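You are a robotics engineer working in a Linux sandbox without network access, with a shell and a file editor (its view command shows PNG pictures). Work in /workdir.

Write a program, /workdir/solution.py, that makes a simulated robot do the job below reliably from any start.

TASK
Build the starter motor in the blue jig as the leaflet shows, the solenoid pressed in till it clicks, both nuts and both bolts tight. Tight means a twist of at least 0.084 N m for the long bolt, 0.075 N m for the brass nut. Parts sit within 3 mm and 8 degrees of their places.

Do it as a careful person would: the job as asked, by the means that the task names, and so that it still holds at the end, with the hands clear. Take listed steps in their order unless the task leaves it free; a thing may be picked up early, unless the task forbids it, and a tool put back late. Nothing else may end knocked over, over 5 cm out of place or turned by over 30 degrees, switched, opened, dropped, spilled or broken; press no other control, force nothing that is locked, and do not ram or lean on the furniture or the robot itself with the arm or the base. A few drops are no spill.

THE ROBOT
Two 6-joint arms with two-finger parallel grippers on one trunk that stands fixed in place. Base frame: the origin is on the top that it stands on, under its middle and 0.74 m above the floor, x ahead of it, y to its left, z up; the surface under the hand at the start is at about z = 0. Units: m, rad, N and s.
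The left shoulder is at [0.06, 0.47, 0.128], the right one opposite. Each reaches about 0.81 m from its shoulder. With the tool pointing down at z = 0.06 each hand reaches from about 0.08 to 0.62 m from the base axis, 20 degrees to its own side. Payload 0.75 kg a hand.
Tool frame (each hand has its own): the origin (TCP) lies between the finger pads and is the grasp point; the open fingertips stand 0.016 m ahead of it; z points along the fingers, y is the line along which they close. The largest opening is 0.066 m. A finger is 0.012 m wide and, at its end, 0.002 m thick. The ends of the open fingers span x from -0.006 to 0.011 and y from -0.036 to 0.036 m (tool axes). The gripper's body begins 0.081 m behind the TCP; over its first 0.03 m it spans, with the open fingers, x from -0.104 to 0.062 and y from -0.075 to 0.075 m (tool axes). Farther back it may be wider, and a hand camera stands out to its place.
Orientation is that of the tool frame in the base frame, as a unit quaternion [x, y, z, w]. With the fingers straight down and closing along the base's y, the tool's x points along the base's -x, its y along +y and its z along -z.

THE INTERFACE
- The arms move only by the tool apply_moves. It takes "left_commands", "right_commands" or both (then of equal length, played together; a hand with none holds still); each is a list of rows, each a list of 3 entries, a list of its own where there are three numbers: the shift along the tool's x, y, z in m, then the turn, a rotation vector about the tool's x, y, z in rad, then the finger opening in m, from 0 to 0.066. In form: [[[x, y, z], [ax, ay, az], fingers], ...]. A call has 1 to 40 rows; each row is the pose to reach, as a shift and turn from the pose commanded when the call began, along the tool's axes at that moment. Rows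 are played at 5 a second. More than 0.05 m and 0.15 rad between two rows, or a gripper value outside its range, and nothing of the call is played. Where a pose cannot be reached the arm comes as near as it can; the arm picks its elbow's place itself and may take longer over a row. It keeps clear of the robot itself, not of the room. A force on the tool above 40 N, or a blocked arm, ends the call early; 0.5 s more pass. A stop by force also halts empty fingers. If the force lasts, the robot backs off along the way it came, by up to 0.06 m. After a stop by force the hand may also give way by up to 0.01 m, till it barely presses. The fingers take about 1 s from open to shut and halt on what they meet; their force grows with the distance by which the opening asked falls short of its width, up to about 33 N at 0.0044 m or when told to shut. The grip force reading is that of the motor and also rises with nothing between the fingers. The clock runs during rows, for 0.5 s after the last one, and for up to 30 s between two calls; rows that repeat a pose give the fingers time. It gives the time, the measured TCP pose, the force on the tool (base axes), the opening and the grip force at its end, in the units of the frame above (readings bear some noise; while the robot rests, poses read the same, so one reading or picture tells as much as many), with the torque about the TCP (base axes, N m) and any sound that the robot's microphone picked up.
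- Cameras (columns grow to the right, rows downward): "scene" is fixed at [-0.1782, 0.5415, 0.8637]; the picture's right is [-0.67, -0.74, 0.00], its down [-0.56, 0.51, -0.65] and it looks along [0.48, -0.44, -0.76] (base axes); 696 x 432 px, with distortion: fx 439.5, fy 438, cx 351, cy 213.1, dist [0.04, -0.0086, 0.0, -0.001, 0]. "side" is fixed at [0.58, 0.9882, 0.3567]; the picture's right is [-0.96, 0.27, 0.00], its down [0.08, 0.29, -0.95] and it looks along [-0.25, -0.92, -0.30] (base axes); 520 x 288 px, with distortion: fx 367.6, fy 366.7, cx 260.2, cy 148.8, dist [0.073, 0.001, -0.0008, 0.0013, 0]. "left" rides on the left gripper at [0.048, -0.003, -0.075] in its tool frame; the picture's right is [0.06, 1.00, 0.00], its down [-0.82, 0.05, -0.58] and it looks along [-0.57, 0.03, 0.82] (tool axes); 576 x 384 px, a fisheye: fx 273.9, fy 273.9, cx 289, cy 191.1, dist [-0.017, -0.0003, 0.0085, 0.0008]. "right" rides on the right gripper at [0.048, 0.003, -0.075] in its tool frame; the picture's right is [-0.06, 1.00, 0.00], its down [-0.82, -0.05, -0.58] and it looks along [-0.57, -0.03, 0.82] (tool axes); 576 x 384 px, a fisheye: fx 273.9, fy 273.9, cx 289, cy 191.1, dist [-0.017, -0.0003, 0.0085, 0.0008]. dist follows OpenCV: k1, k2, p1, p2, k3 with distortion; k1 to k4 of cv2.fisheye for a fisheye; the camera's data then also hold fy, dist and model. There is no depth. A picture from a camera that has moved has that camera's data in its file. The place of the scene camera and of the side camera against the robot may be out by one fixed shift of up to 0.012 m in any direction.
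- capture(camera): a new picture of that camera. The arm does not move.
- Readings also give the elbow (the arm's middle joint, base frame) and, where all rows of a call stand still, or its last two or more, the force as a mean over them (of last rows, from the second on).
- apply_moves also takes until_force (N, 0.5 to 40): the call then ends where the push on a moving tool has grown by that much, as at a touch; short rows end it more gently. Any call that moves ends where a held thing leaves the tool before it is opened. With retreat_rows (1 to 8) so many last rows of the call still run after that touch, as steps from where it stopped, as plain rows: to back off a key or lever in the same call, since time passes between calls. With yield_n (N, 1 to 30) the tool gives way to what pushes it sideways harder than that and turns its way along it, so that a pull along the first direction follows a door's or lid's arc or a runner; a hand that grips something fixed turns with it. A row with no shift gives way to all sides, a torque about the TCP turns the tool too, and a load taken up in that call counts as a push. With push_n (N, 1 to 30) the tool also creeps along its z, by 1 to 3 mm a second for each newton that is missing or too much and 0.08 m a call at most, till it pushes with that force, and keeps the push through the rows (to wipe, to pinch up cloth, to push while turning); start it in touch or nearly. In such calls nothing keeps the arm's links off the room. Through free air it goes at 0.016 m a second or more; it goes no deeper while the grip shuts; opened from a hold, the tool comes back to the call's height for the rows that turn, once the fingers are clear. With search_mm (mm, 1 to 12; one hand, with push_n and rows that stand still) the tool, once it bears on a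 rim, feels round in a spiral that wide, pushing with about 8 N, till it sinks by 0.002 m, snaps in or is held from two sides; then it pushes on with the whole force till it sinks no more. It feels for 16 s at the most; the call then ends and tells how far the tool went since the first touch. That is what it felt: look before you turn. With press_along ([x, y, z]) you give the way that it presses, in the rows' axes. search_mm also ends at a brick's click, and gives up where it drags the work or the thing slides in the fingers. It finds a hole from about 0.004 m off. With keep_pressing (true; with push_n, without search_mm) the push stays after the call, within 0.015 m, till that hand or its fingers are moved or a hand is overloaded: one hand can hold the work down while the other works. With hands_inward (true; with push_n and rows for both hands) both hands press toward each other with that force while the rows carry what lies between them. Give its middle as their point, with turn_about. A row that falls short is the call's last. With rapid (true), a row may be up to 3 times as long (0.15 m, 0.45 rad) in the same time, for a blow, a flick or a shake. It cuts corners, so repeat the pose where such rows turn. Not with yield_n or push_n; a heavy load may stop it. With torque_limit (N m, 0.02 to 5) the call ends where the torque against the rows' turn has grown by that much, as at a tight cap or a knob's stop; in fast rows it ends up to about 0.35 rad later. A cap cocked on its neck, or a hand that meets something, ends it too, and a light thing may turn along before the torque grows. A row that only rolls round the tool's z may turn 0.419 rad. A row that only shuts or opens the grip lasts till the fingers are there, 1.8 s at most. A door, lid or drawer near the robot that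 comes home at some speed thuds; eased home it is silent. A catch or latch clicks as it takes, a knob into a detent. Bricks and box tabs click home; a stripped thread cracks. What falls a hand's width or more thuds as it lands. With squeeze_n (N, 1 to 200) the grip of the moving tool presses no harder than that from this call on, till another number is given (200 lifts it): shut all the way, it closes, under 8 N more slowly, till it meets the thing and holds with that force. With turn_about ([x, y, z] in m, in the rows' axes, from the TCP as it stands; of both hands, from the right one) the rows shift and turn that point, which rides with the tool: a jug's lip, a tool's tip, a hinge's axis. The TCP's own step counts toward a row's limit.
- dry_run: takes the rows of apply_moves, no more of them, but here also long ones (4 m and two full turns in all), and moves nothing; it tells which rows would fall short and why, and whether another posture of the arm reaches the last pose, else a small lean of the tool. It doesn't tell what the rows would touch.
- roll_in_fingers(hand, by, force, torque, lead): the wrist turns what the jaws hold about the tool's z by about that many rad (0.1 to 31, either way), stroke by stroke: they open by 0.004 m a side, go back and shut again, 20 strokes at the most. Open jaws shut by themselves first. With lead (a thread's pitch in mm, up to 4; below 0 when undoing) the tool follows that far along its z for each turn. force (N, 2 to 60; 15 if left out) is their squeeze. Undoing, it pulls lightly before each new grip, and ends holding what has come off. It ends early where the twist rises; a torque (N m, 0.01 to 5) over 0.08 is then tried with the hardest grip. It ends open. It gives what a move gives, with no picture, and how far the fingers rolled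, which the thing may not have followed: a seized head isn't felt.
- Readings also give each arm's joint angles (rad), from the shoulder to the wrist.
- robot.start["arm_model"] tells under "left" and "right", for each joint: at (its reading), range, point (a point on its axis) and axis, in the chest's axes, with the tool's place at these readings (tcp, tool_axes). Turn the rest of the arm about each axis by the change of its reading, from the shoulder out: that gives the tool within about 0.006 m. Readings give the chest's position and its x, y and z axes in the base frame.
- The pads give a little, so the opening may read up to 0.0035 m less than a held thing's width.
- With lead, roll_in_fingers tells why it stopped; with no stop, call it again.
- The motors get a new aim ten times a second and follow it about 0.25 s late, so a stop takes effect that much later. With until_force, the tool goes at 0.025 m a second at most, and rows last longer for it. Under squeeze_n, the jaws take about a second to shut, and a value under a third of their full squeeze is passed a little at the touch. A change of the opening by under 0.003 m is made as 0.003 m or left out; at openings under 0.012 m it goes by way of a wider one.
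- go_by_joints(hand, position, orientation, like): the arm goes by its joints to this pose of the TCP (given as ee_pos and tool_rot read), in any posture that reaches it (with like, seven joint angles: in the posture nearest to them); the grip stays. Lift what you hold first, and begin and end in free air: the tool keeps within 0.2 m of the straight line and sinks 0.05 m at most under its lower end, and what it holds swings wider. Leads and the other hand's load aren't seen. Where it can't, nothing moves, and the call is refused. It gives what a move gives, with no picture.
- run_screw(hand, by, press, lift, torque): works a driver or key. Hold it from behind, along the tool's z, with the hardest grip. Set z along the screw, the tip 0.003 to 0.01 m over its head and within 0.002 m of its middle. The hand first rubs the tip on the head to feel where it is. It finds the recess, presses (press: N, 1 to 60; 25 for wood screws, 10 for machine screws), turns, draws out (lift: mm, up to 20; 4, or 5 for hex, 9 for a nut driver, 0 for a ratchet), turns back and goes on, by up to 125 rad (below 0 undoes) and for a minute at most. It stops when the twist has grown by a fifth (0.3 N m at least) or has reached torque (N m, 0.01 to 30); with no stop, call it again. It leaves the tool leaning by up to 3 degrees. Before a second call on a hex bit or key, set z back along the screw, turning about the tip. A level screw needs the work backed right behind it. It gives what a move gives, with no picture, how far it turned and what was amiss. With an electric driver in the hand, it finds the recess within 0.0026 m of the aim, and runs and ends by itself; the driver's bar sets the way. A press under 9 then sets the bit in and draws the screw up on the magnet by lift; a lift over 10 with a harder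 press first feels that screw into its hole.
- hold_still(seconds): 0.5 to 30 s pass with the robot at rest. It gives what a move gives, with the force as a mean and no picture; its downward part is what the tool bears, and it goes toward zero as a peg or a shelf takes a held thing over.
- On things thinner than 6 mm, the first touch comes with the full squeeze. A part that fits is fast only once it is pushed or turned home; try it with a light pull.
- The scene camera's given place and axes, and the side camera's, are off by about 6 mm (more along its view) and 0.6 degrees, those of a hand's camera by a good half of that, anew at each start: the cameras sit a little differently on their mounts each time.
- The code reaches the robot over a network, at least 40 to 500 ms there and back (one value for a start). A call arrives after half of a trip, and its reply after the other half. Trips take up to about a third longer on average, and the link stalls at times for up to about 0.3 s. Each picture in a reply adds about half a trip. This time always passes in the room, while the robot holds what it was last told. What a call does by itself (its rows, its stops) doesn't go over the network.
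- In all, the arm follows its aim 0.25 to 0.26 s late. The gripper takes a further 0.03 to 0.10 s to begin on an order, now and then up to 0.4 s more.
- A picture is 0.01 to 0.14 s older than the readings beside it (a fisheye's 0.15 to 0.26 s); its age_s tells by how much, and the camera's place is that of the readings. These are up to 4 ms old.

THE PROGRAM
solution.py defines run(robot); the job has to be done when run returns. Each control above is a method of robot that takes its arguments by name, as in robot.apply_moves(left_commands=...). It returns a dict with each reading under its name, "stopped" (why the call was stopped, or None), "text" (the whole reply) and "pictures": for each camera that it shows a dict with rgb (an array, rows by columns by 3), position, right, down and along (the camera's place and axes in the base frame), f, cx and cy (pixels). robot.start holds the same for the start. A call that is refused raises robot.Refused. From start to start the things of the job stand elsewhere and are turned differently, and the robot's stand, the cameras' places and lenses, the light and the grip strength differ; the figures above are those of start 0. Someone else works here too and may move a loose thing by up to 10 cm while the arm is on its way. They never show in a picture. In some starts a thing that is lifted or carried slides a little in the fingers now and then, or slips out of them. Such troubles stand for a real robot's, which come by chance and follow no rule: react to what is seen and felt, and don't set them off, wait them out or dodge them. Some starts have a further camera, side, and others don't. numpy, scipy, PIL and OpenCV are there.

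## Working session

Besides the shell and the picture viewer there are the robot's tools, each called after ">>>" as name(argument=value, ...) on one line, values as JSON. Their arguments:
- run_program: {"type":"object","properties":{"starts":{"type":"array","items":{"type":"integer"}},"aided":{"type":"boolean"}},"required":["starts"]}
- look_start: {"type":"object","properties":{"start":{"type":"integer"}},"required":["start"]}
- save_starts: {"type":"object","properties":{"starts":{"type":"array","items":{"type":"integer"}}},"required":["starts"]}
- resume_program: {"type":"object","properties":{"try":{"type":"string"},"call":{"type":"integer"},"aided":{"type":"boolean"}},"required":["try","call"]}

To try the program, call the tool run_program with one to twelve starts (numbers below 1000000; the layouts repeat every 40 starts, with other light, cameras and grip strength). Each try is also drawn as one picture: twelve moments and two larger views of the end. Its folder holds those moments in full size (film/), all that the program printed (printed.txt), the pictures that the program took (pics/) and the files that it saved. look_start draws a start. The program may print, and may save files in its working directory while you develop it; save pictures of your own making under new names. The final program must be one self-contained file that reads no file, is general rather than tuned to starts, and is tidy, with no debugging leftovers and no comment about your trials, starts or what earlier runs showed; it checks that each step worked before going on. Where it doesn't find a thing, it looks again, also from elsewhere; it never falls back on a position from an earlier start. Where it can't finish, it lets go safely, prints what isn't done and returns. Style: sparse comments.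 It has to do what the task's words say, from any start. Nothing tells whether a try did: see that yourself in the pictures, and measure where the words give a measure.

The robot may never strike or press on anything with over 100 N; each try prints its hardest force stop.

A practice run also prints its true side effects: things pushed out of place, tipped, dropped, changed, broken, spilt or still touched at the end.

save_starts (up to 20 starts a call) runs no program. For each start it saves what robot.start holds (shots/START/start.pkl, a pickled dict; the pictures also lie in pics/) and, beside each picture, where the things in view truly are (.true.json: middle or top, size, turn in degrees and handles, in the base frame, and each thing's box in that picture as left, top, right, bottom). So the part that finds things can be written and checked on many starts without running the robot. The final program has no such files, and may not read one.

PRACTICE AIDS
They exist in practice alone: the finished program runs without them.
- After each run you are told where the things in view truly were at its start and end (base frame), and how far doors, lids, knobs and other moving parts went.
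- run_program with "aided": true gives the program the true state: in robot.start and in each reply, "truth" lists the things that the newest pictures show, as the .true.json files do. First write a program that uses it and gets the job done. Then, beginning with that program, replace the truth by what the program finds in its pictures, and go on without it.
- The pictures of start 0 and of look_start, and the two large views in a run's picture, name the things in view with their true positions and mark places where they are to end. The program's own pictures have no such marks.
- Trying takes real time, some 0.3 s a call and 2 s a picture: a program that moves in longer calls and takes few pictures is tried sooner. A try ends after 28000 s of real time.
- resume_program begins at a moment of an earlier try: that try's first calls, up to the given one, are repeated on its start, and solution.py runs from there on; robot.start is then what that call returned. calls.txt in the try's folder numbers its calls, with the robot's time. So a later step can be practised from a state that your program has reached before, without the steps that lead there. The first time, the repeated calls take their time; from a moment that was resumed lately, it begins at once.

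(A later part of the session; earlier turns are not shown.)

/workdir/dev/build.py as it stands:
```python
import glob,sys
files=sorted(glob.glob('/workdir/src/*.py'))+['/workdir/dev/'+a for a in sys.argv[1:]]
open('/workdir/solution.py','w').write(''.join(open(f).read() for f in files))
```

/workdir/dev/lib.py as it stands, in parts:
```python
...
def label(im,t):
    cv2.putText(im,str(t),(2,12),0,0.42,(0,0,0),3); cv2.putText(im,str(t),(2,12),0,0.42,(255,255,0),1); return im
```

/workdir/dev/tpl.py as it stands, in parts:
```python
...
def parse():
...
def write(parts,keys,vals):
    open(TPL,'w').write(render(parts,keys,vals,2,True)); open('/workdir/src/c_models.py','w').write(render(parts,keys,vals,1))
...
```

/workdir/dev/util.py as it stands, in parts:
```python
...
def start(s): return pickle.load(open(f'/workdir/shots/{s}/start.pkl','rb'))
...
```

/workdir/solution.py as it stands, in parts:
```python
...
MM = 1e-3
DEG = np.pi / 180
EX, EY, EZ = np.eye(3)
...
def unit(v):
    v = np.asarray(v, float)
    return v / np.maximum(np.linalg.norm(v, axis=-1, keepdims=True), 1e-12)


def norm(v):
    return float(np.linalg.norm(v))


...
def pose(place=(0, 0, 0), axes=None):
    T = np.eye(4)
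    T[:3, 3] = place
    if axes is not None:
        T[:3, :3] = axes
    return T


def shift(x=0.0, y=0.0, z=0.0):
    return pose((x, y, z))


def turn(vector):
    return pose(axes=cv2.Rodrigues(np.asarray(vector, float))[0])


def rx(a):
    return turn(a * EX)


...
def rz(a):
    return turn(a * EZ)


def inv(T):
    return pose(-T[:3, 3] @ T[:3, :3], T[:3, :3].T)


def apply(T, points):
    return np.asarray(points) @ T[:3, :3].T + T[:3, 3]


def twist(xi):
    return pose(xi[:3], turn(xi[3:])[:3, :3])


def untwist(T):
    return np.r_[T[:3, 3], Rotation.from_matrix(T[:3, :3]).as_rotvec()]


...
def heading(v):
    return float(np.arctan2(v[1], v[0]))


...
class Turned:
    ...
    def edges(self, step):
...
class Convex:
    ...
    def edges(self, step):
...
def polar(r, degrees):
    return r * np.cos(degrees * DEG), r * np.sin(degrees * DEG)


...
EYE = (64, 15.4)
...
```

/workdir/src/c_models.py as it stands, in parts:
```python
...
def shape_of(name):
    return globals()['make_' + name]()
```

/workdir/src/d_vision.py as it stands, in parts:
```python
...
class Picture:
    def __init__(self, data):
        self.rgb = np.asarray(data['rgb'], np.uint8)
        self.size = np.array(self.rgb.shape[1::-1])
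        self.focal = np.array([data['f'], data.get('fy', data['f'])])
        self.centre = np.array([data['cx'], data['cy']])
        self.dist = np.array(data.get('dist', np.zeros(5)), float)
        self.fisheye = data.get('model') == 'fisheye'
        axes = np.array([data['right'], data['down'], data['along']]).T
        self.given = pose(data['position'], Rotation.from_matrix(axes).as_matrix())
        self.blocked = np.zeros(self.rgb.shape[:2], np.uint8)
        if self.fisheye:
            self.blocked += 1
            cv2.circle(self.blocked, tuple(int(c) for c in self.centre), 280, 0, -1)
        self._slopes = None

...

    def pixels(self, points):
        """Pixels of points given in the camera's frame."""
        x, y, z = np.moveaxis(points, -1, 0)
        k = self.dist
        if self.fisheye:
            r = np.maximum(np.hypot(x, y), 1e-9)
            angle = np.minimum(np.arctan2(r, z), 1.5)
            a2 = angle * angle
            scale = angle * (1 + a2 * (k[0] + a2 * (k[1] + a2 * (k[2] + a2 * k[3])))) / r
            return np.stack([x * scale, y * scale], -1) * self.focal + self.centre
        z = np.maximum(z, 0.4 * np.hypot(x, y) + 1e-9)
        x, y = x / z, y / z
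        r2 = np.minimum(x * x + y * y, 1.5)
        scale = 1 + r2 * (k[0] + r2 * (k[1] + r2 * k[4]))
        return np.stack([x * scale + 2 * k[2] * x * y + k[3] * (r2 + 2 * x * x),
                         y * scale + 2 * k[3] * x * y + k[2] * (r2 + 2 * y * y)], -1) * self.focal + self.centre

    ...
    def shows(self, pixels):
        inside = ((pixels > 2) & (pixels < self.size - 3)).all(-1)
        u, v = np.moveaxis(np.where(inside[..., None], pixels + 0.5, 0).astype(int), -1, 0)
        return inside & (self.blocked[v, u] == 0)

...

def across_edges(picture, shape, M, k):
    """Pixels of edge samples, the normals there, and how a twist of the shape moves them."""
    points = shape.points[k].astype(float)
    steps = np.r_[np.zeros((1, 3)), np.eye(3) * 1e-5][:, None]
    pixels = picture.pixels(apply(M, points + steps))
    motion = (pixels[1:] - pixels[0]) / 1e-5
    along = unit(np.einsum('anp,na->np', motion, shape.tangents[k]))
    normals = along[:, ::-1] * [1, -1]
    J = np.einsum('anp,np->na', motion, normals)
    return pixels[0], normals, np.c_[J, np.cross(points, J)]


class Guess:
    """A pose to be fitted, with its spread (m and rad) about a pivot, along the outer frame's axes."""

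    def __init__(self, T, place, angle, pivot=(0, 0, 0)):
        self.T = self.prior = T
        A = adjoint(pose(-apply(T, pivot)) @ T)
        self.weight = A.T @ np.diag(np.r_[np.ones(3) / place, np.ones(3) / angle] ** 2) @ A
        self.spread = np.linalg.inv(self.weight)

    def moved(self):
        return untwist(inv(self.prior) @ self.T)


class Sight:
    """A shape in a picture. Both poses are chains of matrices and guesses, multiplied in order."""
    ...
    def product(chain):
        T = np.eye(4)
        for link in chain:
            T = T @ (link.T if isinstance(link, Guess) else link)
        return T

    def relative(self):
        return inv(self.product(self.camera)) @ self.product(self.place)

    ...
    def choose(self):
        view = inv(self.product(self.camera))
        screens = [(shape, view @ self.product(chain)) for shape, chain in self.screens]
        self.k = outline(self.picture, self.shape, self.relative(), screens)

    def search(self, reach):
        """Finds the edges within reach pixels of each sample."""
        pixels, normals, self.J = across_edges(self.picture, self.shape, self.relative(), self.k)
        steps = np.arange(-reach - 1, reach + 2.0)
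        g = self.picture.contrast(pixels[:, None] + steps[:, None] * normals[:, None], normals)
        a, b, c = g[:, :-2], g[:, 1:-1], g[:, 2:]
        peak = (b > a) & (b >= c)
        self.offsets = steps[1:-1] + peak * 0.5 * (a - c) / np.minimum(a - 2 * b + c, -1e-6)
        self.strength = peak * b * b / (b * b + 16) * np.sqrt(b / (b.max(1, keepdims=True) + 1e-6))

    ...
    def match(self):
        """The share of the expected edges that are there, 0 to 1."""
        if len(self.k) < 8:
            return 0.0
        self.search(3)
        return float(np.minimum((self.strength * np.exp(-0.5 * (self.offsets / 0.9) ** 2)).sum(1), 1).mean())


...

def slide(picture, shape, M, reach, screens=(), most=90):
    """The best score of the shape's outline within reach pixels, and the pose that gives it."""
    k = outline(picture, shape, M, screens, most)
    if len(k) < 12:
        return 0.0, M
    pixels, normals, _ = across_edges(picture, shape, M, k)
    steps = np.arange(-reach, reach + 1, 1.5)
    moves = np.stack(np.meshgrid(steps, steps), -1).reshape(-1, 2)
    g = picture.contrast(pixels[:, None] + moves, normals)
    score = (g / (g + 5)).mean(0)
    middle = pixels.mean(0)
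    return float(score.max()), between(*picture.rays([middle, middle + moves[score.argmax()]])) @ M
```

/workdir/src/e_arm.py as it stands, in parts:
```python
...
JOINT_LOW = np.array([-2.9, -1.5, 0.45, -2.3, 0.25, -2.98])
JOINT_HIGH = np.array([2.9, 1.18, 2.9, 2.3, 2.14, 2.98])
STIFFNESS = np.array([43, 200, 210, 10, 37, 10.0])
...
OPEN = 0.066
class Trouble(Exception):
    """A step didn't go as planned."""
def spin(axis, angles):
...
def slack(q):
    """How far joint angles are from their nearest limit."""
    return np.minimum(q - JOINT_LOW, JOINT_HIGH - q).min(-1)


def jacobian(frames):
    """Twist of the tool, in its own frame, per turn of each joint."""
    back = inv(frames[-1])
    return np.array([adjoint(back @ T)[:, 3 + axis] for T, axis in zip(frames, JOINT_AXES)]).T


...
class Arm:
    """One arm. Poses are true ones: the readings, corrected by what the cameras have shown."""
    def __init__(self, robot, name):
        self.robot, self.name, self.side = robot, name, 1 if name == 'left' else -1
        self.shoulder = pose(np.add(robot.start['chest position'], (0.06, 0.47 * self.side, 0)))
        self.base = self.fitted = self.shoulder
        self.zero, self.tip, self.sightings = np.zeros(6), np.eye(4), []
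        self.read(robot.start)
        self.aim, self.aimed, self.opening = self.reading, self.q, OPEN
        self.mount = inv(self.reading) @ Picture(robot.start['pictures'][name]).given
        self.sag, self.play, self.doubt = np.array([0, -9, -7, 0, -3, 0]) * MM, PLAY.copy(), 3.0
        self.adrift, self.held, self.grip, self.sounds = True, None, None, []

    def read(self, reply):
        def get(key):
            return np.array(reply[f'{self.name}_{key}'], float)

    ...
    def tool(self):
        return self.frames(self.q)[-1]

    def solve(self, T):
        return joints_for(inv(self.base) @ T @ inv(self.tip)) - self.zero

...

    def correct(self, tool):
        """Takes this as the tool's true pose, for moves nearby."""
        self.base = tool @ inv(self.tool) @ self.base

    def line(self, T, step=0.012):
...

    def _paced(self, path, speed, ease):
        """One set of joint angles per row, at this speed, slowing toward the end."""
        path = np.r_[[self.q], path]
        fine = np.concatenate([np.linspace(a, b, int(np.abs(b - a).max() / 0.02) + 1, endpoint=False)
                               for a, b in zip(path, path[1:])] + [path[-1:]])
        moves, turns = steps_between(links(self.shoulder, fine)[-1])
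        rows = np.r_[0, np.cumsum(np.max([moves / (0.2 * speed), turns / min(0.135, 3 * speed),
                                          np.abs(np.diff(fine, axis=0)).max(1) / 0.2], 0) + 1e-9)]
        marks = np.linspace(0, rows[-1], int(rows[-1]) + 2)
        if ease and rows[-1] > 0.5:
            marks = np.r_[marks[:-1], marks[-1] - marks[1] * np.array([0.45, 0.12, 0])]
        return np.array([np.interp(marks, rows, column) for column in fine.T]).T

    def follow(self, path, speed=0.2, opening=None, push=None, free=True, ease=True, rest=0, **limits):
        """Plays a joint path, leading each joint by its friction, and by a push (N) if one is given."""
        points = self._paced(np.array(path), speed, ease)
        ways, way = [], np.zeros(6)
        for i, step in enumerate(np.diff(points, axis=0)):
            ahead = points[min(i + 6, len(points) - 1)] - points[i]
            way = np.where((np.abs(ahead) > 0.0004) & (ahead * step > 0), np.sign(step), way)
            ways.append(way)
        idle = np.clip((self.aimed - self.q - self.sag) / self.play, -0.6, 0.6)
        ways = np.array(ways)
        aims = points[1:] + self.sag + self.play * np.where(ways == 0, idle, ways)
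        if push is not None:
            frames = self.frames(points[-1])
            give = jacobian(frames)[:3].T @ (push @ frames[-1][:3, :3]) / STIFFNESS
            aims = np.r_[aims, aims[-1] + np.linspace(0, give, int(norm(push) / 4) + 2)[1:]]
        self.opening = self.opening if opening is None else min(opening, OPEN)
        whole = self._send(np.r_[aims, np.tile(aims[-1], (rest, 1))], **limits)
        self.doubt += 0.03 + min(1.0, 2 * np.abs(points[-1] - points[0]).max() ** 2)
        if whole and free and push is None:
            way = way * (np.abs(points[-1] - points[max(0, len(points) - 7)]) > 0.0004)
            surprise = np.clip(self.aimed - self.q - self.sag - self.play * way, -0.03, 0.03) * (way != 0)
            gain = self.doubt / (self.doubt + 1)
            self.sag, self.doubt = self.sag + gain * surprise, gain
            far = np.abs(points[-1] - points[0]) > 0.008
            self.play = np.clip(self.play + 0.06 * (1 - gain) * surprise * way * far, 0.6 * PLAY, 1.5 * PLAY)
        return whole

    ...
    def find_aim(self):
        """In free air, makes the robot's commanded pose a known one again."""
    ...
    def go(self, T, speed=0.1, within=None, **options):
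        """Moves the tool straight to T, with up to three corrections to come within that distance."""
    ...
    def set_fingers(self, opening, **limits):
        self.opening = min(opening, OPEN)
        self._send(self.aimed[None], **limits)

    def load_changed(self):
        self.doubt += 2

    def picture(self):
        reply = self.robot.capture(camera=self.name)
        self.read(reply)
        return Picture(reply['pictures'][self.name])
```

View /workdir/tmp/o.png

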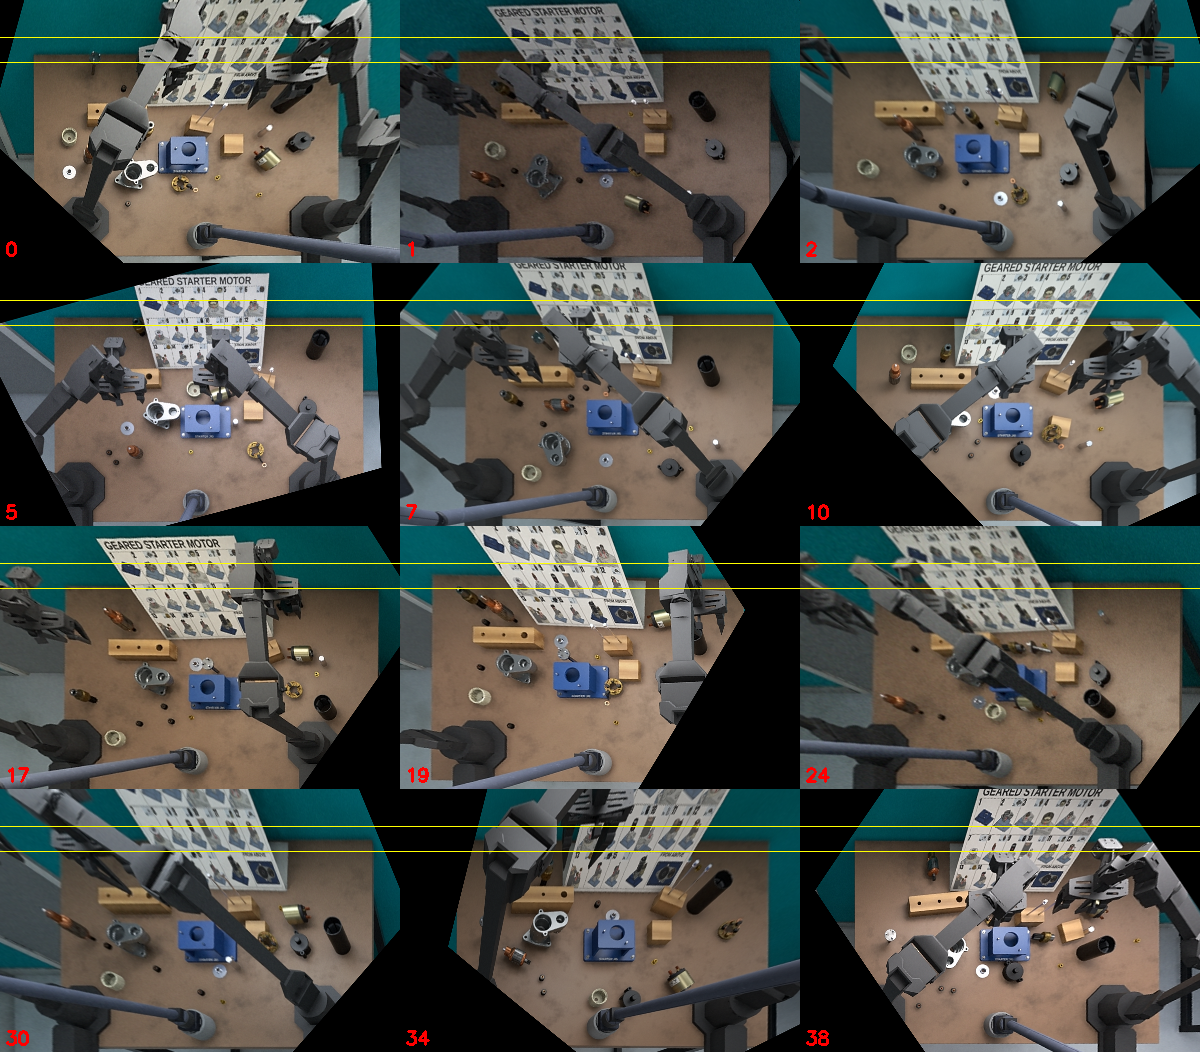

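```bash
cd /workdir; python3 - <<'E'
s=open('src/d_vision.py').read()
a=s.index('        self._slopes = None'); b=s.index('    def pixels(self')
s=s[:a].rstrip('\n')+'''

    @functools.cached_property
    def slopes(self):
        tone = np.sqrt(cv2.GaussianBlur(self.rgb.astype('f4'), (0, 0), 0.7) + 6) * 20
        tone = cv2.transform(tone, np.array([[0.3, 0.5, 0.2], [0.7, 0, -0.7], [-0.4, 0.8, -0.4]], 'f4'))
        return [cv2.Scharr(tone, -1, *d, scale=1 / 32) for d in ((1, 0), (0, 1))]

    @functools.cached_property
    def ridges(self):
        """Edge strength (0 to 255), blurred and sharp, for each of eight directions of the normal."""
        gx, gy = self.slopes
        xx, xy, yy = (np.einsum('ijk,ijk->ij', a, b) for a, b in ((gx, gx), (gx, gy), (gy, gy)))
        maps = np.zeros((2, 8, *xx.shape), np.uint8)
        for i, (c, s) in enumerate(polar(1, 22.5 * i) for i in range(8)):
            across = float(c * c) * xx + float(2 * c * s) * xy + float(s * s) * yy
            g = np.sqrt(np.maximum(2.5 * across - 1.5 * (xx + yy), 0))
            g = (255 * g / (g + 5)).astype(np.uint8)
            maps[:, i] = cv2.GaussianBlur(cv2.dilate(g, None), (0, 0), 1.8), g
        maps[:, :, self.blocked > 0] = maps[:, :, [0, -1]] = maps[:, :, :, [0, -1]] = 40
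        return maps

    def strength(self, pixels, normals, sharp):
        """Mean edge strength, 0 to 1, of outlines given as (..., n, 2) pixels."""
        ways = np.round(np.arctan2(normals[..., 1], normals[..., 0]) * 8 / np.pi).astype(int) % 8
        u, v = (np.clip((pixels[..., a] + 0.5).astype(int), 0, self.size[a] - 1) for a in (0, 1))
        return self.ridges[int(sharp)][ways, v, u].mean(-1) / 255

'''+s[b:]
a=s.index('def across_edges'); b=s.index('class Guess')
s=s[:a]+'''def across_edges(picture, shape, M, k):
    """Pixels of edge samples, the normals there, and how a twist of the shape moves the pixels."""
    points = shape.points[k].astype(float)
    steps = np.r_[np.zeros((1, 3)), np.eye(3) * 1e-5][:, None]
    pixels = picture.pixels(apply(M, points + steps))
    motion = np.moveaxis(pixels[1:] - pixels[0], 0, -1) / 1e-5
    along = unit(np.einsum('npa,na->np', motion, shape.tangents[k]))
    return pixels[0], along[:, ::-1] * [1, -1], np.concatenate([motion, np.cross(points[:, None], motion)], -1)


'''+s[b:]
s=s.replace('''        pixels, normals, self.J = across_edges(self.picture, self.shape, self.relative(), self.k)
''','''        pixels, normals, motion = across_edges(self.picture, self.shape, self.relative(), self.k)
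        self.J = np.einsum('np,npa->na', normals, motion)
''')
a=s.index('def slide(')
s=s[:a]+'''def hunt(sights, guess, draws=3000):
    """Moves a guess to the best of many poses drawn from its spread."""
    root, rows = np.linalg.cholesky(guess.spread), []
    for s in sights:
        levers = [lever for link, lever in s.levers() if link is guess]
        if levers:
            s.choose()
        if levers and len(s.k) >= 8:
            pixels, normals, motion = across_edges(s.picture, s.shape, s.relative(), s.k[:100])
            rows.append((s.picture, pixels.astype('f4'), normals, (motion @ sum(levers) @ root).astype('f4')))
    if not rows:
        return
    rng = np.random.default_rng(0)
    x = rng.normal(0, 1.3, (draws, 6)).astype('f4')
    x[0] = 0
    for size in (0.5, 0.3, 0.15, 0.07, 0):
        score = sum(len(pixels) * picture.strength(pixels + np.tensordot(x, motion, (1, 2)), normals, size < 0.2)
                    for picture, pixels, normals, motion in rows) / sum(len(row[1]) for row in rows)
        best = x[np.argsort(0.003 * (x * x).sum(1) - score)[:20]]
        x = np.r_[best, best.repeat(draws // 80, 0) + rng.normal(0, size, (draws // 80 * 20, 6))].astype('f4')
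    guess.T = guess.T @ twist(root @ best[0])
'''
open('src/d_vision.py','w').write(s)

s=open('src/e_arm.py').read()
s=s.replace('''        self.adrift, self.held, self.grip, self.sounds = True, None, None, []
''','''        self.adrift, self.held, self.grip, self.load, self.sounds = True, None, None, 0.0, []
''')
s=s.replace('''        idle = np.clip((self.aimed - self.q - self.sag) / self.play, -0.6, 0.6)
        ways = np.array(ways)
        aims = points[1:] + self.sag + self.play * np.where(ways == 0, idle, ways)
        if push is not None:
            frames = self.frames(points[-1])
            give = jacobian(frames)[:3].T @ (push @ frames[-1][:3, :3]) / STIFFNESS
            aims = np.r_[aims, aims[-1] + np.linspace(0, give, int(norm(push) / 4) + 2)[1:]]
''','''        borne = np.linspace(self.give(points[0], self.load * EZ), self.give(points[-1], self.load * EZ), len(ways))
        idle = np.clip((self.aimed - self.q - self.sag - borne[0]) / self.play, -0.6, 0.6)
        ways = np.array(ways)
        aims = points[1:] + self.sag + borne + self.play * np.where(ways == 0, idle, ways)
        if push is not None:
            aims = np.r_[aims, aims[-1] + np.linspace(0, self.give(points[-1], push), int(norm(push) / 4) + 2)[1:]]
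''')
s=s.replace("surprise = np.clip(self.aimed - self.q - self.sag - self.play * way, -0.03, 0.03)","surprise = np.clip(self.aimed - self.q - self.sag - borne[-1] - self.play * way, -0.03, 0.03)")
s=s.replace('''    def _paced(self''','''    def give(self, q, force):
        """How far the joints' aims must lead for the tool to exert this force."""
        frames = self.frames(q)
        return jacobian(frames)[:3].T @ (force @ frames[-1][:3, :3]) / STIFFNESS

    def _paced(self''')
s=s.replace('''    def correct(self, tool):
        """Takes this as the tool's true pose, for moves nearby."""
        self.base = tool @ inv(self.tool) @ self.base
''','''    def correct(self, tool, share=1.0):
        """Takes this as the tool's true pose, for moves nearby."""
        now = self.tool
        self.base = now @ twist(share * untwist(inv(now) @ tool)) @ inv(now) @ self.base
''')
s=s.replace('''    def load_changed(self):
        self.doubt += 2

''','')
open('src/e_arm.py','w').write(s)
E
cat > src/f_room.py <<'E'


# ---------------------------------------------------------------- the room and routes through it

WALL = 0.735
POSTS = np.array([(0, 0, 0.03, 0.065), *[(-0.17 * z, 0, z, 0.045) for z in np.arange(0.09, 0.7, 0.05)],
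                  *[(0.06, y, z, r) for y in (-0.47, 0.47) for z, r in ((-0.13, 0.19), (0.05, 0.085), (0.11, 0.08))]])
HAND_BALLS = np.array([(0, 0, -0.01, 0.04), (0, 0.03, -0.05, 0.04), (0, -0.03, -0.05, 0.04), (0, 0.05, -0.095, 0.04),
                       (0, -0.05, -0.095, 0.04), (0.04, 0, -0.085, 0.035), (-0.065, 0, -0.125, 0.06),
                       (0, 0, -0.14, 0.05), (0, 0, -0.2, 0.055)])
UPPER_ARM = np.array([(0, 0, 0.19), (0, 0, 0.25), (0, 0, 0.3)])
LOWER_ARM = np.array([(0, 0, z) for z in np.linspace(0, 0.3, 7)])
LINK_RADIUS = 0.06


class Thing:
    def __init__(self, name, T):
        self.name, self.shape, self.T = name, shape_of(name), T
        self.seated = self.covered = False

    @property
    def middle(self):
        return apply(self.T, self.shape.middle)


def thinned(points, size):
    return points[np.unique(np.floor(points / size), axis=0, return_index=True)[1]]


@functools.cache
def finger_points():
    shape = shape_of('fingerp')
    points = np.r_[shape.points, shape.skin]
    tip = points[:, 2] > -0.008
    return np.r_[thinned(points[tip], 0.003), thinned(points[~tip], 0.009)]


def hand_points(gap):
    """Points on the hand in the tool's axes, each with the room that it needs."""
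    finger, palm = finger_points() + gap / 2 * EY, shape_of('palm').skin
    return np.r_[finger, finger * [1, -1, 1], palm], np.r_[np.zeros(2 * len(finger)), np.full(len(palm), 0.006)]


def link_points(frames):
    return np.concatenate([apply(frames[1], UPPER_ARM), apply(frames[2], LOWER_ARM)], -2)


class Room:
    """Both arms and all that is known to stand around them."""

    def __init__(self, robot):
        self.robot, self.things = robot, []
        self.arms = [Arm(robot, name) for name in ('left', 'right')]
        self.floor = 0.155
        self.rng = np.random.default_rng(0)

    def other(self, arm):
        return self.arms[arm is self.arms[0]]

    def named(self, name):
        return [t for t in self.things if t.name == name]

    def balls(self, arm, q, grip=None, thing=None):
        """The arm at q, with what it holds, as rows of x, y, z and radius."""
        frames = arm.frames(q)
        joints = link_points(frames)
        balls = [np.c_[joints, np.full(len(joints), LINK_RADIUS)],
                 np.c_[apply(frames[-1], HAND_BALLS[:, :3]), HAND_BALLS[:, 3]]]
        if arm.held:
            balls.append([[*apply(frames[-1] @ arm.grip, arm.held.shape.middle), arm.held.shape.radius]])
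        return np.concatenate(balls)

    def clearance(self, arm, q, gap, most=0.02, skip=(), balls=None, load=True):
        """The free room around the arm in each of the postures q, up to most."""
        frames = arm.frames(np.atleast_2d(q))
        points, radii = hand_points(gap)
        if arm.held and load:
            skin = apply(arm.grip, thinned(arm.held.shape.skin, 0.008))
            points, radii = np.r_[points, skin], np.r_[radii, np.zeros(len(skin))]
        points = np.concatenate([apply(frames[-1], points), link_points(frames)], 1).astype('f4')
        radii = np.r_[radii, np.full(points.shape[1] - len(radii), LINK_RADIUS)].astype('f4')
        free = np.minimum(np.minimum(points[..., 2] - self.floor, WALL - points[..., 0]) - radii, most).min(1)
        other = self.other(arm)
        balls = np.r_[POSTS, self.balls(other, other.q) if balls is None else balls]
        coarse = np.concatenate([apply(frames[-1], HAND_BALLS[:, :3]), link_points(frames)], 1)
        sizes = np.r_[HAND_BALLS[:, 3], np.full(coarse.shape[1] - len(HAND_BALLS), LINK_RADIUS)]
        near = np.linalg.norm(coarse[:, :, None] - balls[:, :3], axis=-1) - sizes[:, None] - balls[:, 3]
        for ball in np.flatnonzero(near.min((0, 1)) < most + 0.1):
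            k = np.flatnonzero(near[..., ball].min(1) < most + 0.1)
            away = np.linalg.norm(points[k] - balls[ball, :3].astype('f4'), axis=-1) - radii - balls[ball, 3]
            free[k] = np.minimum(free[k], away.min(1))
        low, high = points.min(1) - LINK_RADIUS - most, points.max(1) + LINK_RADIUS + most
        for thing in self.things:
            shape, middle = thing.shape, thing.middle
            k = np.flatnonzero(((middle + shape.radius > low) & (middle - shape.radius < high)).all(1) & (free > -0.004))
            if thing is arm.held or thing in skip or thing.covered or not len(k):
                continue
            local = apply(inv(thing.T).astype('f4'), points[k])
            rough = np.maximum(shape.low.astype('f4') - local, local - shape.high.astype('f4')).max(-1) - radii
            i, j = np.nonzero(rough < free[k, None])
            if len(i):
                np.minimum.at(free, k[i], shape.distance(local[i, j], most + radii[j].max()) - radii[j])
        return free

    def route(self, arm, goal, margin=0.02):
        """A joint path to the goal that keeps clear of everything."""
        gap, ends = max(arm.gap, arm.opening) if not arm.held else arm.gap, np.array([arm.q, goal])
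        tight = self.clearance(arm, ends, gap, margin)
        places = arm.frames(ends)[-1][:, :3, 3]

        def passes(q):
            away = np.linalg.norm(arm.frames(q)[-1][:, None, :3, 3] - places, axis=-1)
            need = np.minimum((np.minimum(0.7 * tight, tight - 0.002) + 0.2 * away).min(1), margin - 1e-4)
            return self.clearance(arm, q, gap, margin) >= need

        def open_between(a, b):
            q = np.linspace(a, b, int(np.abs((b - a) * [1, 1, 1, 0.5, 0.5, 0.3]).max() / 0.03) + 2)
            return passes(q[2::4]).all() and passes(q).all() if len(q) > 8 else passes(q).all()

        if open_between(*ends):
            return [goal]
        nodes, known = ends, {(0, 1): False}
        for spread in (0.3, 0.6, 1.0, 1.0):
            share = np.clip(self.rng.uniform(-0.3, 1.3, (60, 1)), 0, 1)
            fresh = ends[0] + share * (ends[1] - ends[0]) + self.rng.normal(0, spread, (60, 6)) * [0.3, 0.3, 0.4, 0.3, 0.4, 0.3]
            fresh[:, 1] -= spread * self.rng.uniform(0, 0.7, 60)
            exits = [arm.solve(shift(z=up) @ T @ shift(z=-back)) for T in arm.frames(ends)[-1]
                     for up, back in ((0, 0.06 * spread), (0.1 * spread, 0.1 * spread), (0.15 * spread, 0))]
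            fresh = np.clip(np.r_[fresh, exits], JOINT_LOW + 0.05, JOINT_HIGH - 0.05)
            nodes = np.r_[nodes, fresh[passes(fresh)]]
            cost = np.linalg.norm((nodes[:, None] - nodes) * [1, 1, 1, 0.5, 0.5, 0.3], axis=-1) ** 1.1 + 0.05
            for _ in range(60):
                for (i, j), free in known.items():
                    cost[i, j] = cost[j, i] = cost[i, j] if free else 0
                before = dijkstra(cost, indices=0, return_predecessors=True)[1]
                if before[1] < 0:
                    break
                path = [1]
                while path[0]:
                    path.insert(0, before[path[0]])
                for leg in zip(path, path[1:]):
                    if leg not in known:
                        known[leg] = open_between(*nodes[list(leg)])
                    if not known[leg]:
                        break
                else:
                    return list(nodes[path[1:]])
        raise Trouble(f'no free way for the {arm.name} arm')

    def travel(self, arm, goal, speed=0.22):
        if np.abs(goal - arm.q).max() > 0.01:
            arm.find_aim()
            if not arm.follow(self.route(arm, goal), speed) and np.abs(goal - arm.q).max() > 0.08:
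                raise Trouble(f'the {arm.name} arm was stopped on its way')

    def park(self, arm):
        self.travel(arm, np.array([-0.2 * arm.side, -0.45, 1.9, 0, 1.3, 0]))

    def make_way(self, arm, postures):
        """Parks the other arm if it stands near any of these postures."""
        other = self.other(arm)
        theirs, mine = self.balls(other, other.q), np.concatenate([self.balls(arm, q) for q in postures])
        if (np.linalg.norm(mine[:, None, :3] - theirs[:, :3], axis=-1) - mine[:, 3:] - theirs[:, 3]).min() < 0.03:
            self.park(other)
E
cat > src/g_look.py <<'E'


# ---------------------------------------------------------------- looking with the hands' cameras

def fingers_at(chain, gap):
    return [(shape_of(name), [*chain, shift(y=side * gap / 2)]) for name, side in (('fingerp', 1), ('fingerm', -1))]


class View:
    """A picture from a hand's camera, with the true pose of that hand still to be fitted."""

    def __init__(self, arm, place=0.0025, angle=0.01):
        self.arm, self.picture = arm, arm.picture()
        self.q, self.gap = arm.q, arm.gap
        self.tool = Guess(arm.tool, place, angle, (0, 0, -0.03))
        self.camera = [self.tool, arm.mount]
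        for shape, chain in fingers_at([inv(arm.mount)], self.gap):
            for solid in shape.solids:
                rim = apply(Sight.product(chain), np.concatenate([edge[0] for edge in solid.edges(4)]) * MM)
                rim = rim[unit(rim)[:, 2] > 0.15]
                if len(rim) > 2:
                    hull = cv2.convexHull(self.picture.pixels(rim).astype(np.int32))
                    cv2.fillConvexPoly(self.picture.blocked, hull, 1)
                    cv2.polylines(self.picture.blocked, [hull], True, 1, 7)


def screens_before(eye, solid, solids):
    """The solids, each a shape with a chain, that may hide a part of this one."""
    def cone(shape, chain):
        ray = apply(Sight.product(chain), shape.middle) - eye
        return unit(ray), np.arcsin(min(1, shape.radius / norm(ray))), norm(ray)

    way, width, far = cone(*solid)
    found = []
    for other in solids:
        ray, spread, away = cone(*other)
        if other is not solid and way @ ray > np.cos(width + spread) and away - other[0].radius < far + solid[0].radius:
            found.append((away, other))
    return [other for _, other in sorted(found, key=lambda entry: entry[0])]


def sights_of(room, views, things, chains=None):
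    """Sights of these things in these views; chains gives the poses of those being fitted."""
    chains, sights = chains or {}, []
    tools = {arm: arm.tool for arm in room.arms} | {view.arm: view.tool for view in views}
    chains = {arm.held: [tools[arm], arm.grip] for arm in room.arms if arm.held} | chains
    solids = {t: (t.shape, chains.get(t, [t.T])) for t in room.things if not t.covered and t.name != 'leaflet'}
    for view in views:
        eye, other = Sight.product(view.camera), room.other(view.arm)
        hand = [*fingers_at([tools[other]], other.gap), (shape_of('palm'), [tools[other]])]
        for thing in things:
            shape, chain = solids[thing]
            middle = apply(inv(eye) @ Sight.product(chain), shape.middle)
            if norm(middle) < 0.42 and unit(middle)[2] > 0.4 - shape.radius / norm(middle):
                screens = screens_before(eye[:3, 3], solids[thing], [*solids.values(), *hand])
                sights.append(Sight(view.picture, view.camera, shape, chain, screens, min(1, 0.2 / norm(middle)) ** 2))
                sights[-1].thing, sights[-1].view = thing, view
    return sights


def agreement(sights, thing=None, view=None):
    """The share of the expected edges that the pictures show."""
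    chosen = [s for s in sights if thing in (None, s.thing) and view in (None, s.view) and len(s.k) >= 8]
    return sum(s.match() * len(s.k) for s in chosen) / max(1, sum(len(s.k) for s in chosen))


def viewpoints(arm, target, distances, rises, above=0.25):
    """Postures whose camera shows the target above the picture's middle, with the ways they look."""
    grid = np.meshgrid(np.arange(24) * np.pi / 12, np.array(rises) * DEG, distances, [0, np.pi])
    azimuth, rise, distance, roll = (a.ravel() for a in grid)
    frames = spin(2, azimuth) @ spin(1, np.pi / 2 + rise)
    frames[:, :3, 3] = target - distance[:, None] * frames[:, :3, 2]
    q = arm.solve(frames @ spin(2, roll - np.pi / 2) @ rx(-above) @ inv(arm.mount))
    keep = slack(q) > 0.08
    return q[keep], frames[keep]


def calibrate_mount(arm, room):
    """Fits the camera's place on the hand to the fingers that it sees."""
    mount, sights = Guess(arm.mount, 0.002, 0.005), []
    for opening in (OPEN, 0.02):
        arm.set_fingers(opening)
        picture = arm.picture()
        picture.blocked[300:] = 1
        sights += [Sight(picture, [mount], *finger) for finger in fingers_at([], arm.gap)]
    hunt(sights, mount)
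    fit(sights, [mount], (2.5, 1.5, 1, 0.7))
    arm.mount = mount.T
    arm.set_fingers(OPEN)


def blue_spot(picture, camera):
    """The middle of the largest patch of the jig's blue on the bench, and its area."""
    x, y = np.meshgrid(np.arange(0.1, 0.52, 0.004), np.arange(-0.35, 0.35, 0.004))
    points = np.stack([x, y, np.full(x.shape, 0.03)], -1)
    pixels = picture.pixels(apply(inv(camera), points))
    r, g, b = np.moveaxis(cv2.remap(picture.rgb, pixels.astype('f4'), None, cv2.INTER_LINEAR) + 4.0, -1, 0)
    blue = ndimage.binary_opening(picture.shows(pixels) & (b > 1.45 * r) & (b > 1.25 * g), iterations=2)
    patches, count = ndimage.label(ndimage.binary_closing(blue, iterations=4))
    if not count:
        return None, 0
    patch = patches == np.bincount(patches[patches > 0]).argmax()
    return points[patch].mean(0), patch.sum() * 0.004 ** 2


def find_jig(room):
    """Finds the jig in the scene camera or, failing that, from the hands."""
    for arm in (None, *room.arms, None):
        if arm:
            q, _ = viewpoints(arm, np.array([0.3, 0, 0]), [0.38], [60, 75])
            room.travel(arm, q[np.abs(q - arm.q).max(1).argmin()])
        picture = arm.picture() if arm else Picture(room.robot.capture(camera='scene')['pictures']['scene'])
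        place, area = blue_spot(picture, picture.given)
        if area > 0.008:
            jig = Guess(shift(*place[:2]) @ rz(-np.pi / 2), (0.015, 0.015, 0.005), (0.005, 0.005, 0.08))
            sights = [Sight(picture, [picture.given], shape_of('jig'), [jig])]
            hunt(sights, jig)
            fit(sights, [jig])
            if sights[0].match() > 0.25:
                return Thing('jig', shift(*jig.T[:2, 3]) @ rz(heading(jig.T[:3, 0])))
        if arm:
            room.park(arm)
    raise Trouble("the jig wasn't found")


def calibrate_arm(room, arm, jig):
    """Learns the arm's errors from views of the jig in postures as unlike as can be."""
    q, _ = viewpoints(arm, jig.middle, [0.24, 0.3], [45, 60, 75, 88])
    q = q[(room.clearance(arm, q, OPEN, 0.04) > 0.03) & (slack(q) > 0.15)]
    tried, count = [], 0
    while count < 4:
        if len(tried) == 10 or not len(q):
            raise Trouble(f"the {arm.name} camera doesn't make out the jig")
        novelty = np.linalg.norm((q[:, None] - tried) * [1, 2, 2, 1, 1, 0.4], axis=-1).min(1) if tried else -np.abs(q - arm.q).max(1)
        tried.append(q[novelty.argmax()])
        room.travel(arm, tried[-1])
        view = View(arm, *((0.008, 0.05) if count == 0 else (0.006, 0.03)))
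        sights = sights_of(room, [view], [jig])
        hunt(sights, view.tool, 8000)
        fit(sights, [view.tool], (6, 4, 2.5, 1.5, 1, 0.7))
        if agreement(sights) > 0.35:
            arm.learn(view.q, view.tool.T, view.tool.spread)
            count += 1
E
cat > dev/hook.py <<'E'


# ---- dev hooks
import pickle, time, os, sys, io, traceback
np.set_printoptions(precision=1, suppress=True, linewidth=170)
NAMES={'nose casting':'nose','pinion clutch':'pinion','ring gear':'ring','planet carrier':'carrier','planet gear':'planet','bearing plate':'bearing','armature':'armature','magnet barrel':'barrel','solenoid plunger':'plunger','brush plate':'brushes','brush cover':'cover','new solenoid':'solenoid','long bolt':'bolt'}
class Dev: calls=0; t0=time.time(); simt=0; truth=[]; n=0; wait=0; log=None; pics=True
def log(*a):
    if Dev.log is None: Dev.log=open('log.txt','a')
    print(f'[{Dev.calls} {Dev.simt:.0f}s]',*[f'{x:.2f}' if isinstance(x,float) else x for x in a],file=Dev.log,flush=True)
def tw(T): x=untwist(T); return np.r_[x[:3]/MM,x[3:]/DEG]
class Proxy:
    def __init__(s,r): s._r=r; s.start=r.start; s.Refused=r.Refused; Dev.truth=r.start.get('truth',[])
    def __getattr__(s,n):
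        f=getattr(s._r,n)
        def g(**k):
            t=time.time(); r=f(**k); Dev.wait+=time.time()-t; Dev.calls+=1; Dev.simt=r.get('time',Dev.simt)
            if r.get('truth'): Dev.truth=r['truth']
            odd=[l for l in r['text'].split('\n') if not l.startswith(('left_','right_','time','chest','left ','right ')) and l.strip()]
            if r['stopped'] or (odd and n!='capture'): log('  reply',n,r['stopped'],' | '.join(odd)[:400])
            return r
        return g
class Pk(pickle.Pickler):
    def persistent_id(s,o):
        if isinstance(o,Proxy): return 'robot'
        if isinstance(o,Shape): return next(n[5:] for n in list(globals()) if n.startswith('make_') and n[5:] in Dev.shapes and shape_of(n[5:]) is o)
        if isinstance(o,type) and o.__name__ in globals() and globals()[o.__name__] is o and o.__module__==Arm.__module__: return 'class:'+o.__name__
Dev.shapes={n[5:] for n in list(globals()) if n.startswith('make_') and n!='make_way'}
def checkpoint(obj,tag):
    with open(f'state_{Dev.calls}.pkl','wb') as f: Pk(f).dump((obj,Dev.calls))
    log('CHECKPOINT',tag,Dev.calls,f'real {time.time()-Dev.t0:.0f} wait {Dev.wait:.0f} cpu {time.process_time():.0f}')
def restore(path,robot):
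    u=pickle.Unpickler(open(path,'rb')); 
    class U(pickle.Unpickler):
        def persistent_load(s,k): return robot if k=='robot' else globals()[k[6:]] if k.startswith('class:') else shape_of(k)
    obj,Dev.calls=U(open(path,'rb')).load(); return obj
def overlay(sights,tag):
    pics={}
    for s in sights: pics.setdefault(id(s.picture),[]).append(s)
    Dev.n+=1; out=[]
    for ss in pics.values():
        pic=ss[0].picture; im=cv2.resize((255*(pic.rgb/255.)**0.75).astype(np.uint8),None,fx=2,fy=2,interpolation=cv2.INTER_CUBIC)
        for s in ss:
            if len(s.k)<1: continue
            uv=((pic.pixels(apply(s.relative(),s.shape.points[s.k]))+0.25)*2).round().astype(int); uv=uv[((uv>=0)&(uv<pic.size*2-1)).all(1)]
            c=(255,0,0) if any(isinstance(l,Guess) for l in s.place) else (0,255,0)
            im[uv[:,1],uv[:,0]]=c; im[uv[:,1],uv[:,0]+1]=c; im[uv[:,1]+1,uv[:,0]]=c
        out.append(im[:768,:1152])
    if out: os.makedirs('ov',exist_ok=True); cv2.imwrite(f'ov/{Dev.calls:04d}_{Dev.n}{tag}.jpg',np.hstack(out)[:,:,::-1],[1,88])
_fit=fit
def fit(sights,guesses,*a,**k):
    _fit(sights,guesses,*a,**k)
    if Dev.pics: overlay(sights,'')
_learn=Arm.learn
def learn(self,q,tool,spread):
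    a=tw(inv(self.frames(q)[-1])@tool); _learn(self,q,tool,spread); log('learn',self.name,a,'->',tw(inv(self.frames(q)[-1])@tool))
Arm.learn=learn
def truepose(t):
    sh=shape_of(NAMES[t['name']]); R=rz(t['yaw']*DEG)
    if t['name']=='brush plate': R=R@turn(-t['tilt']*DEG*np.cross(EZ,unit((*EYE,0))))
    return pose(t['centre'])@R@pose(-sh.middle)
E
cat > dev/x3.py <<'E'

def run(robot):
    robot=Proxy(robot)
    try:
        room=Room(robot)
        for a in room.arms: a.find_aim()
        for a in room.arms: calibrate_mount(a,room); log('mount',a.mount[:3,3]/MM)
        for a in room.arms: room.park(a)
        jig=find_jig(room); room.things+=[jig,Thing('leaflet',shift(jig.T[0,3]+0.2,jig.T[1,3]))]; log('jig',tw(jig.T))
        for a in room.arms:
            calibrate_arm(room,a,jig); log(a.zero/DEG,tw(inv(a.shoulder)@a.base),tw(a.tip))
            if a.name=='right':
                q,_=viewpoints(a,jig.middle,[0.2],[70]); room.floor=0.1; q=q[room.clearance(a,q,OPEN,0.04)>0.03]; room.travel(a,q[np.abs(q-a.q).max(1).argmin()]); T=a.tool
                for i in range(10):
                    a.go(shift(z=0.01)@T,0.05); a.go(T,0.04); v=View(a); ss=sights_of(room,[v],[jig]); fit(ss,[v.tool]); log('read',tw(inv(T)@a.tool),'seen',tw(inv(T)@v.tool.T),'aim',tw(inv(T)@a.frames(a.aimed)[-1])[:3])
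            room.park(a)
        checkpoint(room,'calibrated')
    except Exception: traceback.print_exc(file=sys.stdout)
E
python3 dev/build.py hook.py x3.py; python3 -c "import ast;ast.parse(open('solution.py').read())"
```

```text
(no output)
```

>>> run_program(starts=[10,2])

```text
start 10: the program ran to its end; ended at 3 s after 4 calls; force stops 0; side effects: none; picture: runs/012_start10/film.png
truly, at the start (base frame, m): nose casting middle [0.315, 0.212, 0.035], turned -102.0 degrees; pinion clutch middle [0.567, 0.224, 0.038], turned -176.0 degrees; ring gear middle [0.583, 0.362, 0.013], turned -61.0 degrees; planet carrier middle [0.252, 0.357, 0.038], turned 127.0 degrees; planet gear middle [0.239, 0.086, 0.006], turned -24.0 degrees; planet gear middle [0.184, 0.111, 0.006], turned 162.0 degrees; planet gear middle [0.206, 0.251, 0.006], turned 96.0 degrees; bearing plate middle [0.442, 0.015, 0.005], turned 166.0 degrees; armature middle [0.472, 0.42, 0.06], turned -100.0 degrees; magnet barrel middle [0.583, -0.402, 0.045], turned 69.0 degrees; solenoid plunger middle [0.224, -0.331, 0.022], turned -32.0 degrees; brush plate middle [0.252, -0.21, 0.016], turned -154.0 degrees; brush cover middle [0.19, -0.082, 0.02], turned -88.0 degrees; new solenoid middle [0.398, -0.414, 0.026], turned 106.0 degrees; long bolt middle [0.478, -0.195, 0.071], turned -111.0 degrees; long bolt middle [0.463, -0.236, 0.071], turned -111.0 degrees
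truly, at the end (base frame, m): nose casting middle [0.315, 0.212, 0.035], turned -102.0 degrees; pinion clutch middle [0.567, 0.224, 0.038], turned -176.0 degrees; ring gear middle [0.583, 0.362, 0.013], turned -61.0 degrees; planet carrier middle [0.252, 0.357, 0.038], turned 127.0 degrees; planet gear middle [0.239, 0.086, 0.006], turned -24.0 degrees; planet gear middle [0.184, 0.111, 0.006], turned 162.0 degrees; planet gear middle [0.206, 0.251, 0.006], turned 96.0 degrees; bearing plate middle [0.442, 0.015, 0.005], turned 166.0 degrees; armature middle [0.472, 0.42, 0.06], turned -100.0 degrees; magnet barrel middle [0.583, -0.402, 0.045], turned 69.0 degrees; solenoid plunger middle [0.224, -0.331, 0.022], turned -32.0 degrees; brush plate middle [0.252, -0.21, 0.016], turned -154.0 degrees; brush cover middle [0.19, -0.082, 0.02], turned -88.0 degrees; new solenoid middle [0.398, -0.414, 0.026], turned 106.0 degrees; long bolt middle [0.478, -0.195, 0.071], turned -111.0 degrees; long bolt middle [0.463, -0.236, 0.071], turned -111.0 degrees
Traceback (most recent call last):
  File "solution.py", line 1302, in run
    for a in room.arms: calibrate_mount(a,room); log('mount',a.mount[:3,3]/MM)
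                        ~~~~~~~~~~~~~~~^^^^^^^^
  File "solution.py", line 1174, in calibrate_mount
    picture = arm.picture()
  File "solution.py", line 926, in picture
    self.read(reply)
    ~~~~~~~~~^^^^^^^
  File "solution.py", line 782, in read
    self.reading = pose(get('ee_pos'), Rotation.from_quat(get('tool_rot')).as_matrix())
                        ~~~^^^^^^^^^^
  File "solution.py", line 780, in get
    return np.array(reply[f'{self.name}_{key}'], float)
                    ~~~~~^^^^^^^^^^^^^^^^^^^^^^
KeyError: 'left_ee_pos'

start 2: the program ran to its end; ended at 4 s after 4 calls; force stops 0; side effects: none; picture: runs/012_start2/film.png
truly, at the start (base frame, m): nose casting middle [0.285, 0.271, 0.035], turned -91.0 degrees; pinion clutch middle [0.446, 0.078, 0.038], turned -14.0 degrees; ring gear middle [0.27, 0.513, 0.013], turned 80.0 degrees; planet carrier middle [0.462, 0.151, 0.038], turned 35.0 degrees; planet gear middle [0.124, 0.228, 0.006], turned 164.0 degrees; planet gear middle [0.106, 0.188, 0.006], turned 7.0 degrees; planet gear middle [0.22, 0.136, 0.006], turned 133.0 degrees; bearing plate middle [0.159, 0.0, 0.005], turned 165.0 degrees; armature middle [0.388, 0.303, 0.06], turned 32.0 degrees; magnet barrel middle [0.256, -0.425, 0.045], turned 76.0 degrees; solenoid plunger middle [0.117, -0.254, 0.022], turned 27.0 degrees; brush plate middle [0.187, -0.075, 0.009], turned 13.0 degrees; brush cover middle [0.248, -0.279, 0.02], turned -132.0 degrees; new solenoid middle [0.589, -0.235, 0.026], turned -16.0 degrees; long bolt middle [0.465, -0.04, 0.071], turned -98.0 degrees; long bolt middle [0.46, -0.084, 0.071], turned -98.0 degrees
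truly, at the end (base frame, m): nose casting middle [0.285, 0.271, 0.035], turned -91.0 degrees; pinion clutch middle [0.446, 0.078, 0.038], turned -14.0 degrees; ring gear middle [0.27, 0.513, 0.013], turned 80.0 degrees; planet carrier middle [0.462, 0.151, 0.038], turned 35.0 degrees; planet gear middle [0.124, 0.228, 0.006], turned 164.0 degrees; planet gear middle [0.106, 0.188, 0.006], turned 7.0 degrees; planet gear middle [0.22, 0.136, 0.006], turned 133.0 degrees; bearing plate middle [0.159, 0.0, 0.005], turned 165.0 degrees; armature middle [0.388, 0.303, 0.06], turned 32.0 degrees; magnet barrel middle [0.256, -0.425, 0.045], turned 76.0 degrees; solenoid plunger middle [0.117, -0.254, 0.022], turned 27.0 degrees; brush plate middle [0.187, -0.075, 0.009], turned 13.0 degrees; brush cover middle [0.248, -0.279, 0.02], turned -132.0 degrees; new solenoid middle [0.589, -0.235, 0.026], turned -16.0 degrees; long bolt middle [0.465, -0.04, 0.071], turned -98.0 degrees; long bolt middle [0.46, -0.084, 0.071], turned -98.0 degrees
Traceback (most recent call last):
  File "solution.py", line 1302, in run
    for a in room.arms: calibrate_mount(a,room); log('mount',a.mount[:3,3]/MM)
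                        ~~~~~~~~~~~~~~~^^^^^^^^
  File "solution.py", line 1174, in calibrate_mount
    picture = arm.picture()
  File "solution.py", line 926, in picture
    self.read(reply)
    ~~~~~~~~~^^^^^^^
  File "solution.py", line 782, in read
    self.reading = pose(get('ee_pos'), Rotation.from_quat(get('tool_rot')).as_matrix())
                        ~~~^^^^^^^^^^
  File "solution.py", line 780, in get
    return np.array(reply[f'{self.name}_{key}'], float)
                    ~~~~~^^^^^^^^^^^^^^^^^^^^^^
KeyError: 'left_ee_pos'
```

```bash
cd /workdir; python3 - <<'E'
s=open('src/e_arm.py').read()
s=s.replace('''        reply = self.robot.capture(camera=self.name)
        self.read(reply)
        return Picture(reply['pictures'][self.name])''','''        return Picture(self.robot.capture(camera=self.name)['pictures'][self.name])''')
open('src/e_arm.py','w').write(s)
s=open('dev/x3.py').read()
s=s.replace("for a in room.arms: a.find_aim()","for a in room.arms: a.find_aim(); a.nom=a.mount")
s=s.replace("'aim',tw(inv(T)@a.frames(a.aimed)[-1])[:3])","'aim',tw(inv(T)@a.frames(a.aimed)[-1])[:3],'giv',tw(inv(a.reading)@v.picture.given@inv(a.nom)))")
open('dev/x3.py','w').write(s)
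E
python3 dev/build.py hook.py x3.py
```

```text
(no output)
```

>>> run_program(starts=[10])

```text
start 10: the program ran to its end; ended at 107 s after 66 calls; force stops 0; side effects: none; picture: runs/013_start10/film.png
truly, at the start (base frame, m): nose casting middle [0.315, 0.212, 0.035], turned -102.0 degrees; pinion clutch middle [0.567, 0.224, 0.038], turned -176.0 degrees; ring gear middle [0.583, 0.362, 0.013], turned -61.0 degrees; planet carrier middle [0.252, 0.357, 0.038], turned 127.0 degrees; planet gear middle [0.239, 0.086, 0.006], turned -24.0 degrees; planet gear middle [0.184, 0.111, 0.006], turned 162.0 degrees; planet gear middle [0.206, 0.251, 0.006], turned 96.0 degrees; bearing plate middle [0.442, 0.015, 0.005], turned 166.0 degrees; armature middle [0.472, 0.42, 0.06], turned -100.0 degrees; magnet barrel middle [0.583, -0.402, 0.045], turned 69.0 degrees; solenoid plunger middle [0.224, -0.331, 0.022], turned -32.0 degrees; brush plate middle [0.252, -0.21, 0.016], turned -154.0 degrees; brush cover middle [0.19, -0.082, 0.02], turned -88.0 degrees; new solenoid middle [0.398, -0.414, 0.026], turned 106.0 degrees; long bolt middle [0.478, -0.195, 0.071], turned -111.0 degrees; long bolt middle [0.463, -0.236, 0.071], turned -111.0 degrees
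truly, at the end (base frame, m): nose casting middle [0.315, 0.212, 0.035], turned -102.0 degrees; pinion clutch middle [0.567, 0.224, 0.038], turned -176.0 degrees; ring gear middle [0.583, 0.362, 0.013], turned -61.0 degrees; planet carrier middle [0.252, 0.357, 0.038], turned 127.0 degrees; planet gear middle [0.239, 0.086, 0.006], turned -24.0 degrees; planet gear middle [0.184, 0.111, 0.006], turned 162.0 degrees; planet gear middle [0.206, 0.251, 0.006], turned 96.0 degrees; bearing plate middle [0.442, 0.015, 0.005], turned 166.0 degrees; armature middle [0.472, 0.42, 0.06], turned -100.0 degrees; magnet barrel middle [0.583, -0.402, 0.045], turned 69.0 degrees; solenoid plunger middle [0.224, -0.331, 0.022], turned -32.0 degrees; brush plate middle [0.252, -0.21, 0.016], turned -154.0 degrees; brush cover middle [0.19, -0.082, 0.02], turned -88.0 degrees; new solenoid middle [0.398, -0.414, 0.026], turned 106.0 degrees; long bolt middle [0.478, -0.195, 0.071], turned -111.0 degrees; long bolt middle [0.463, -0.236, 0.071], turned -111.0 degrees
```

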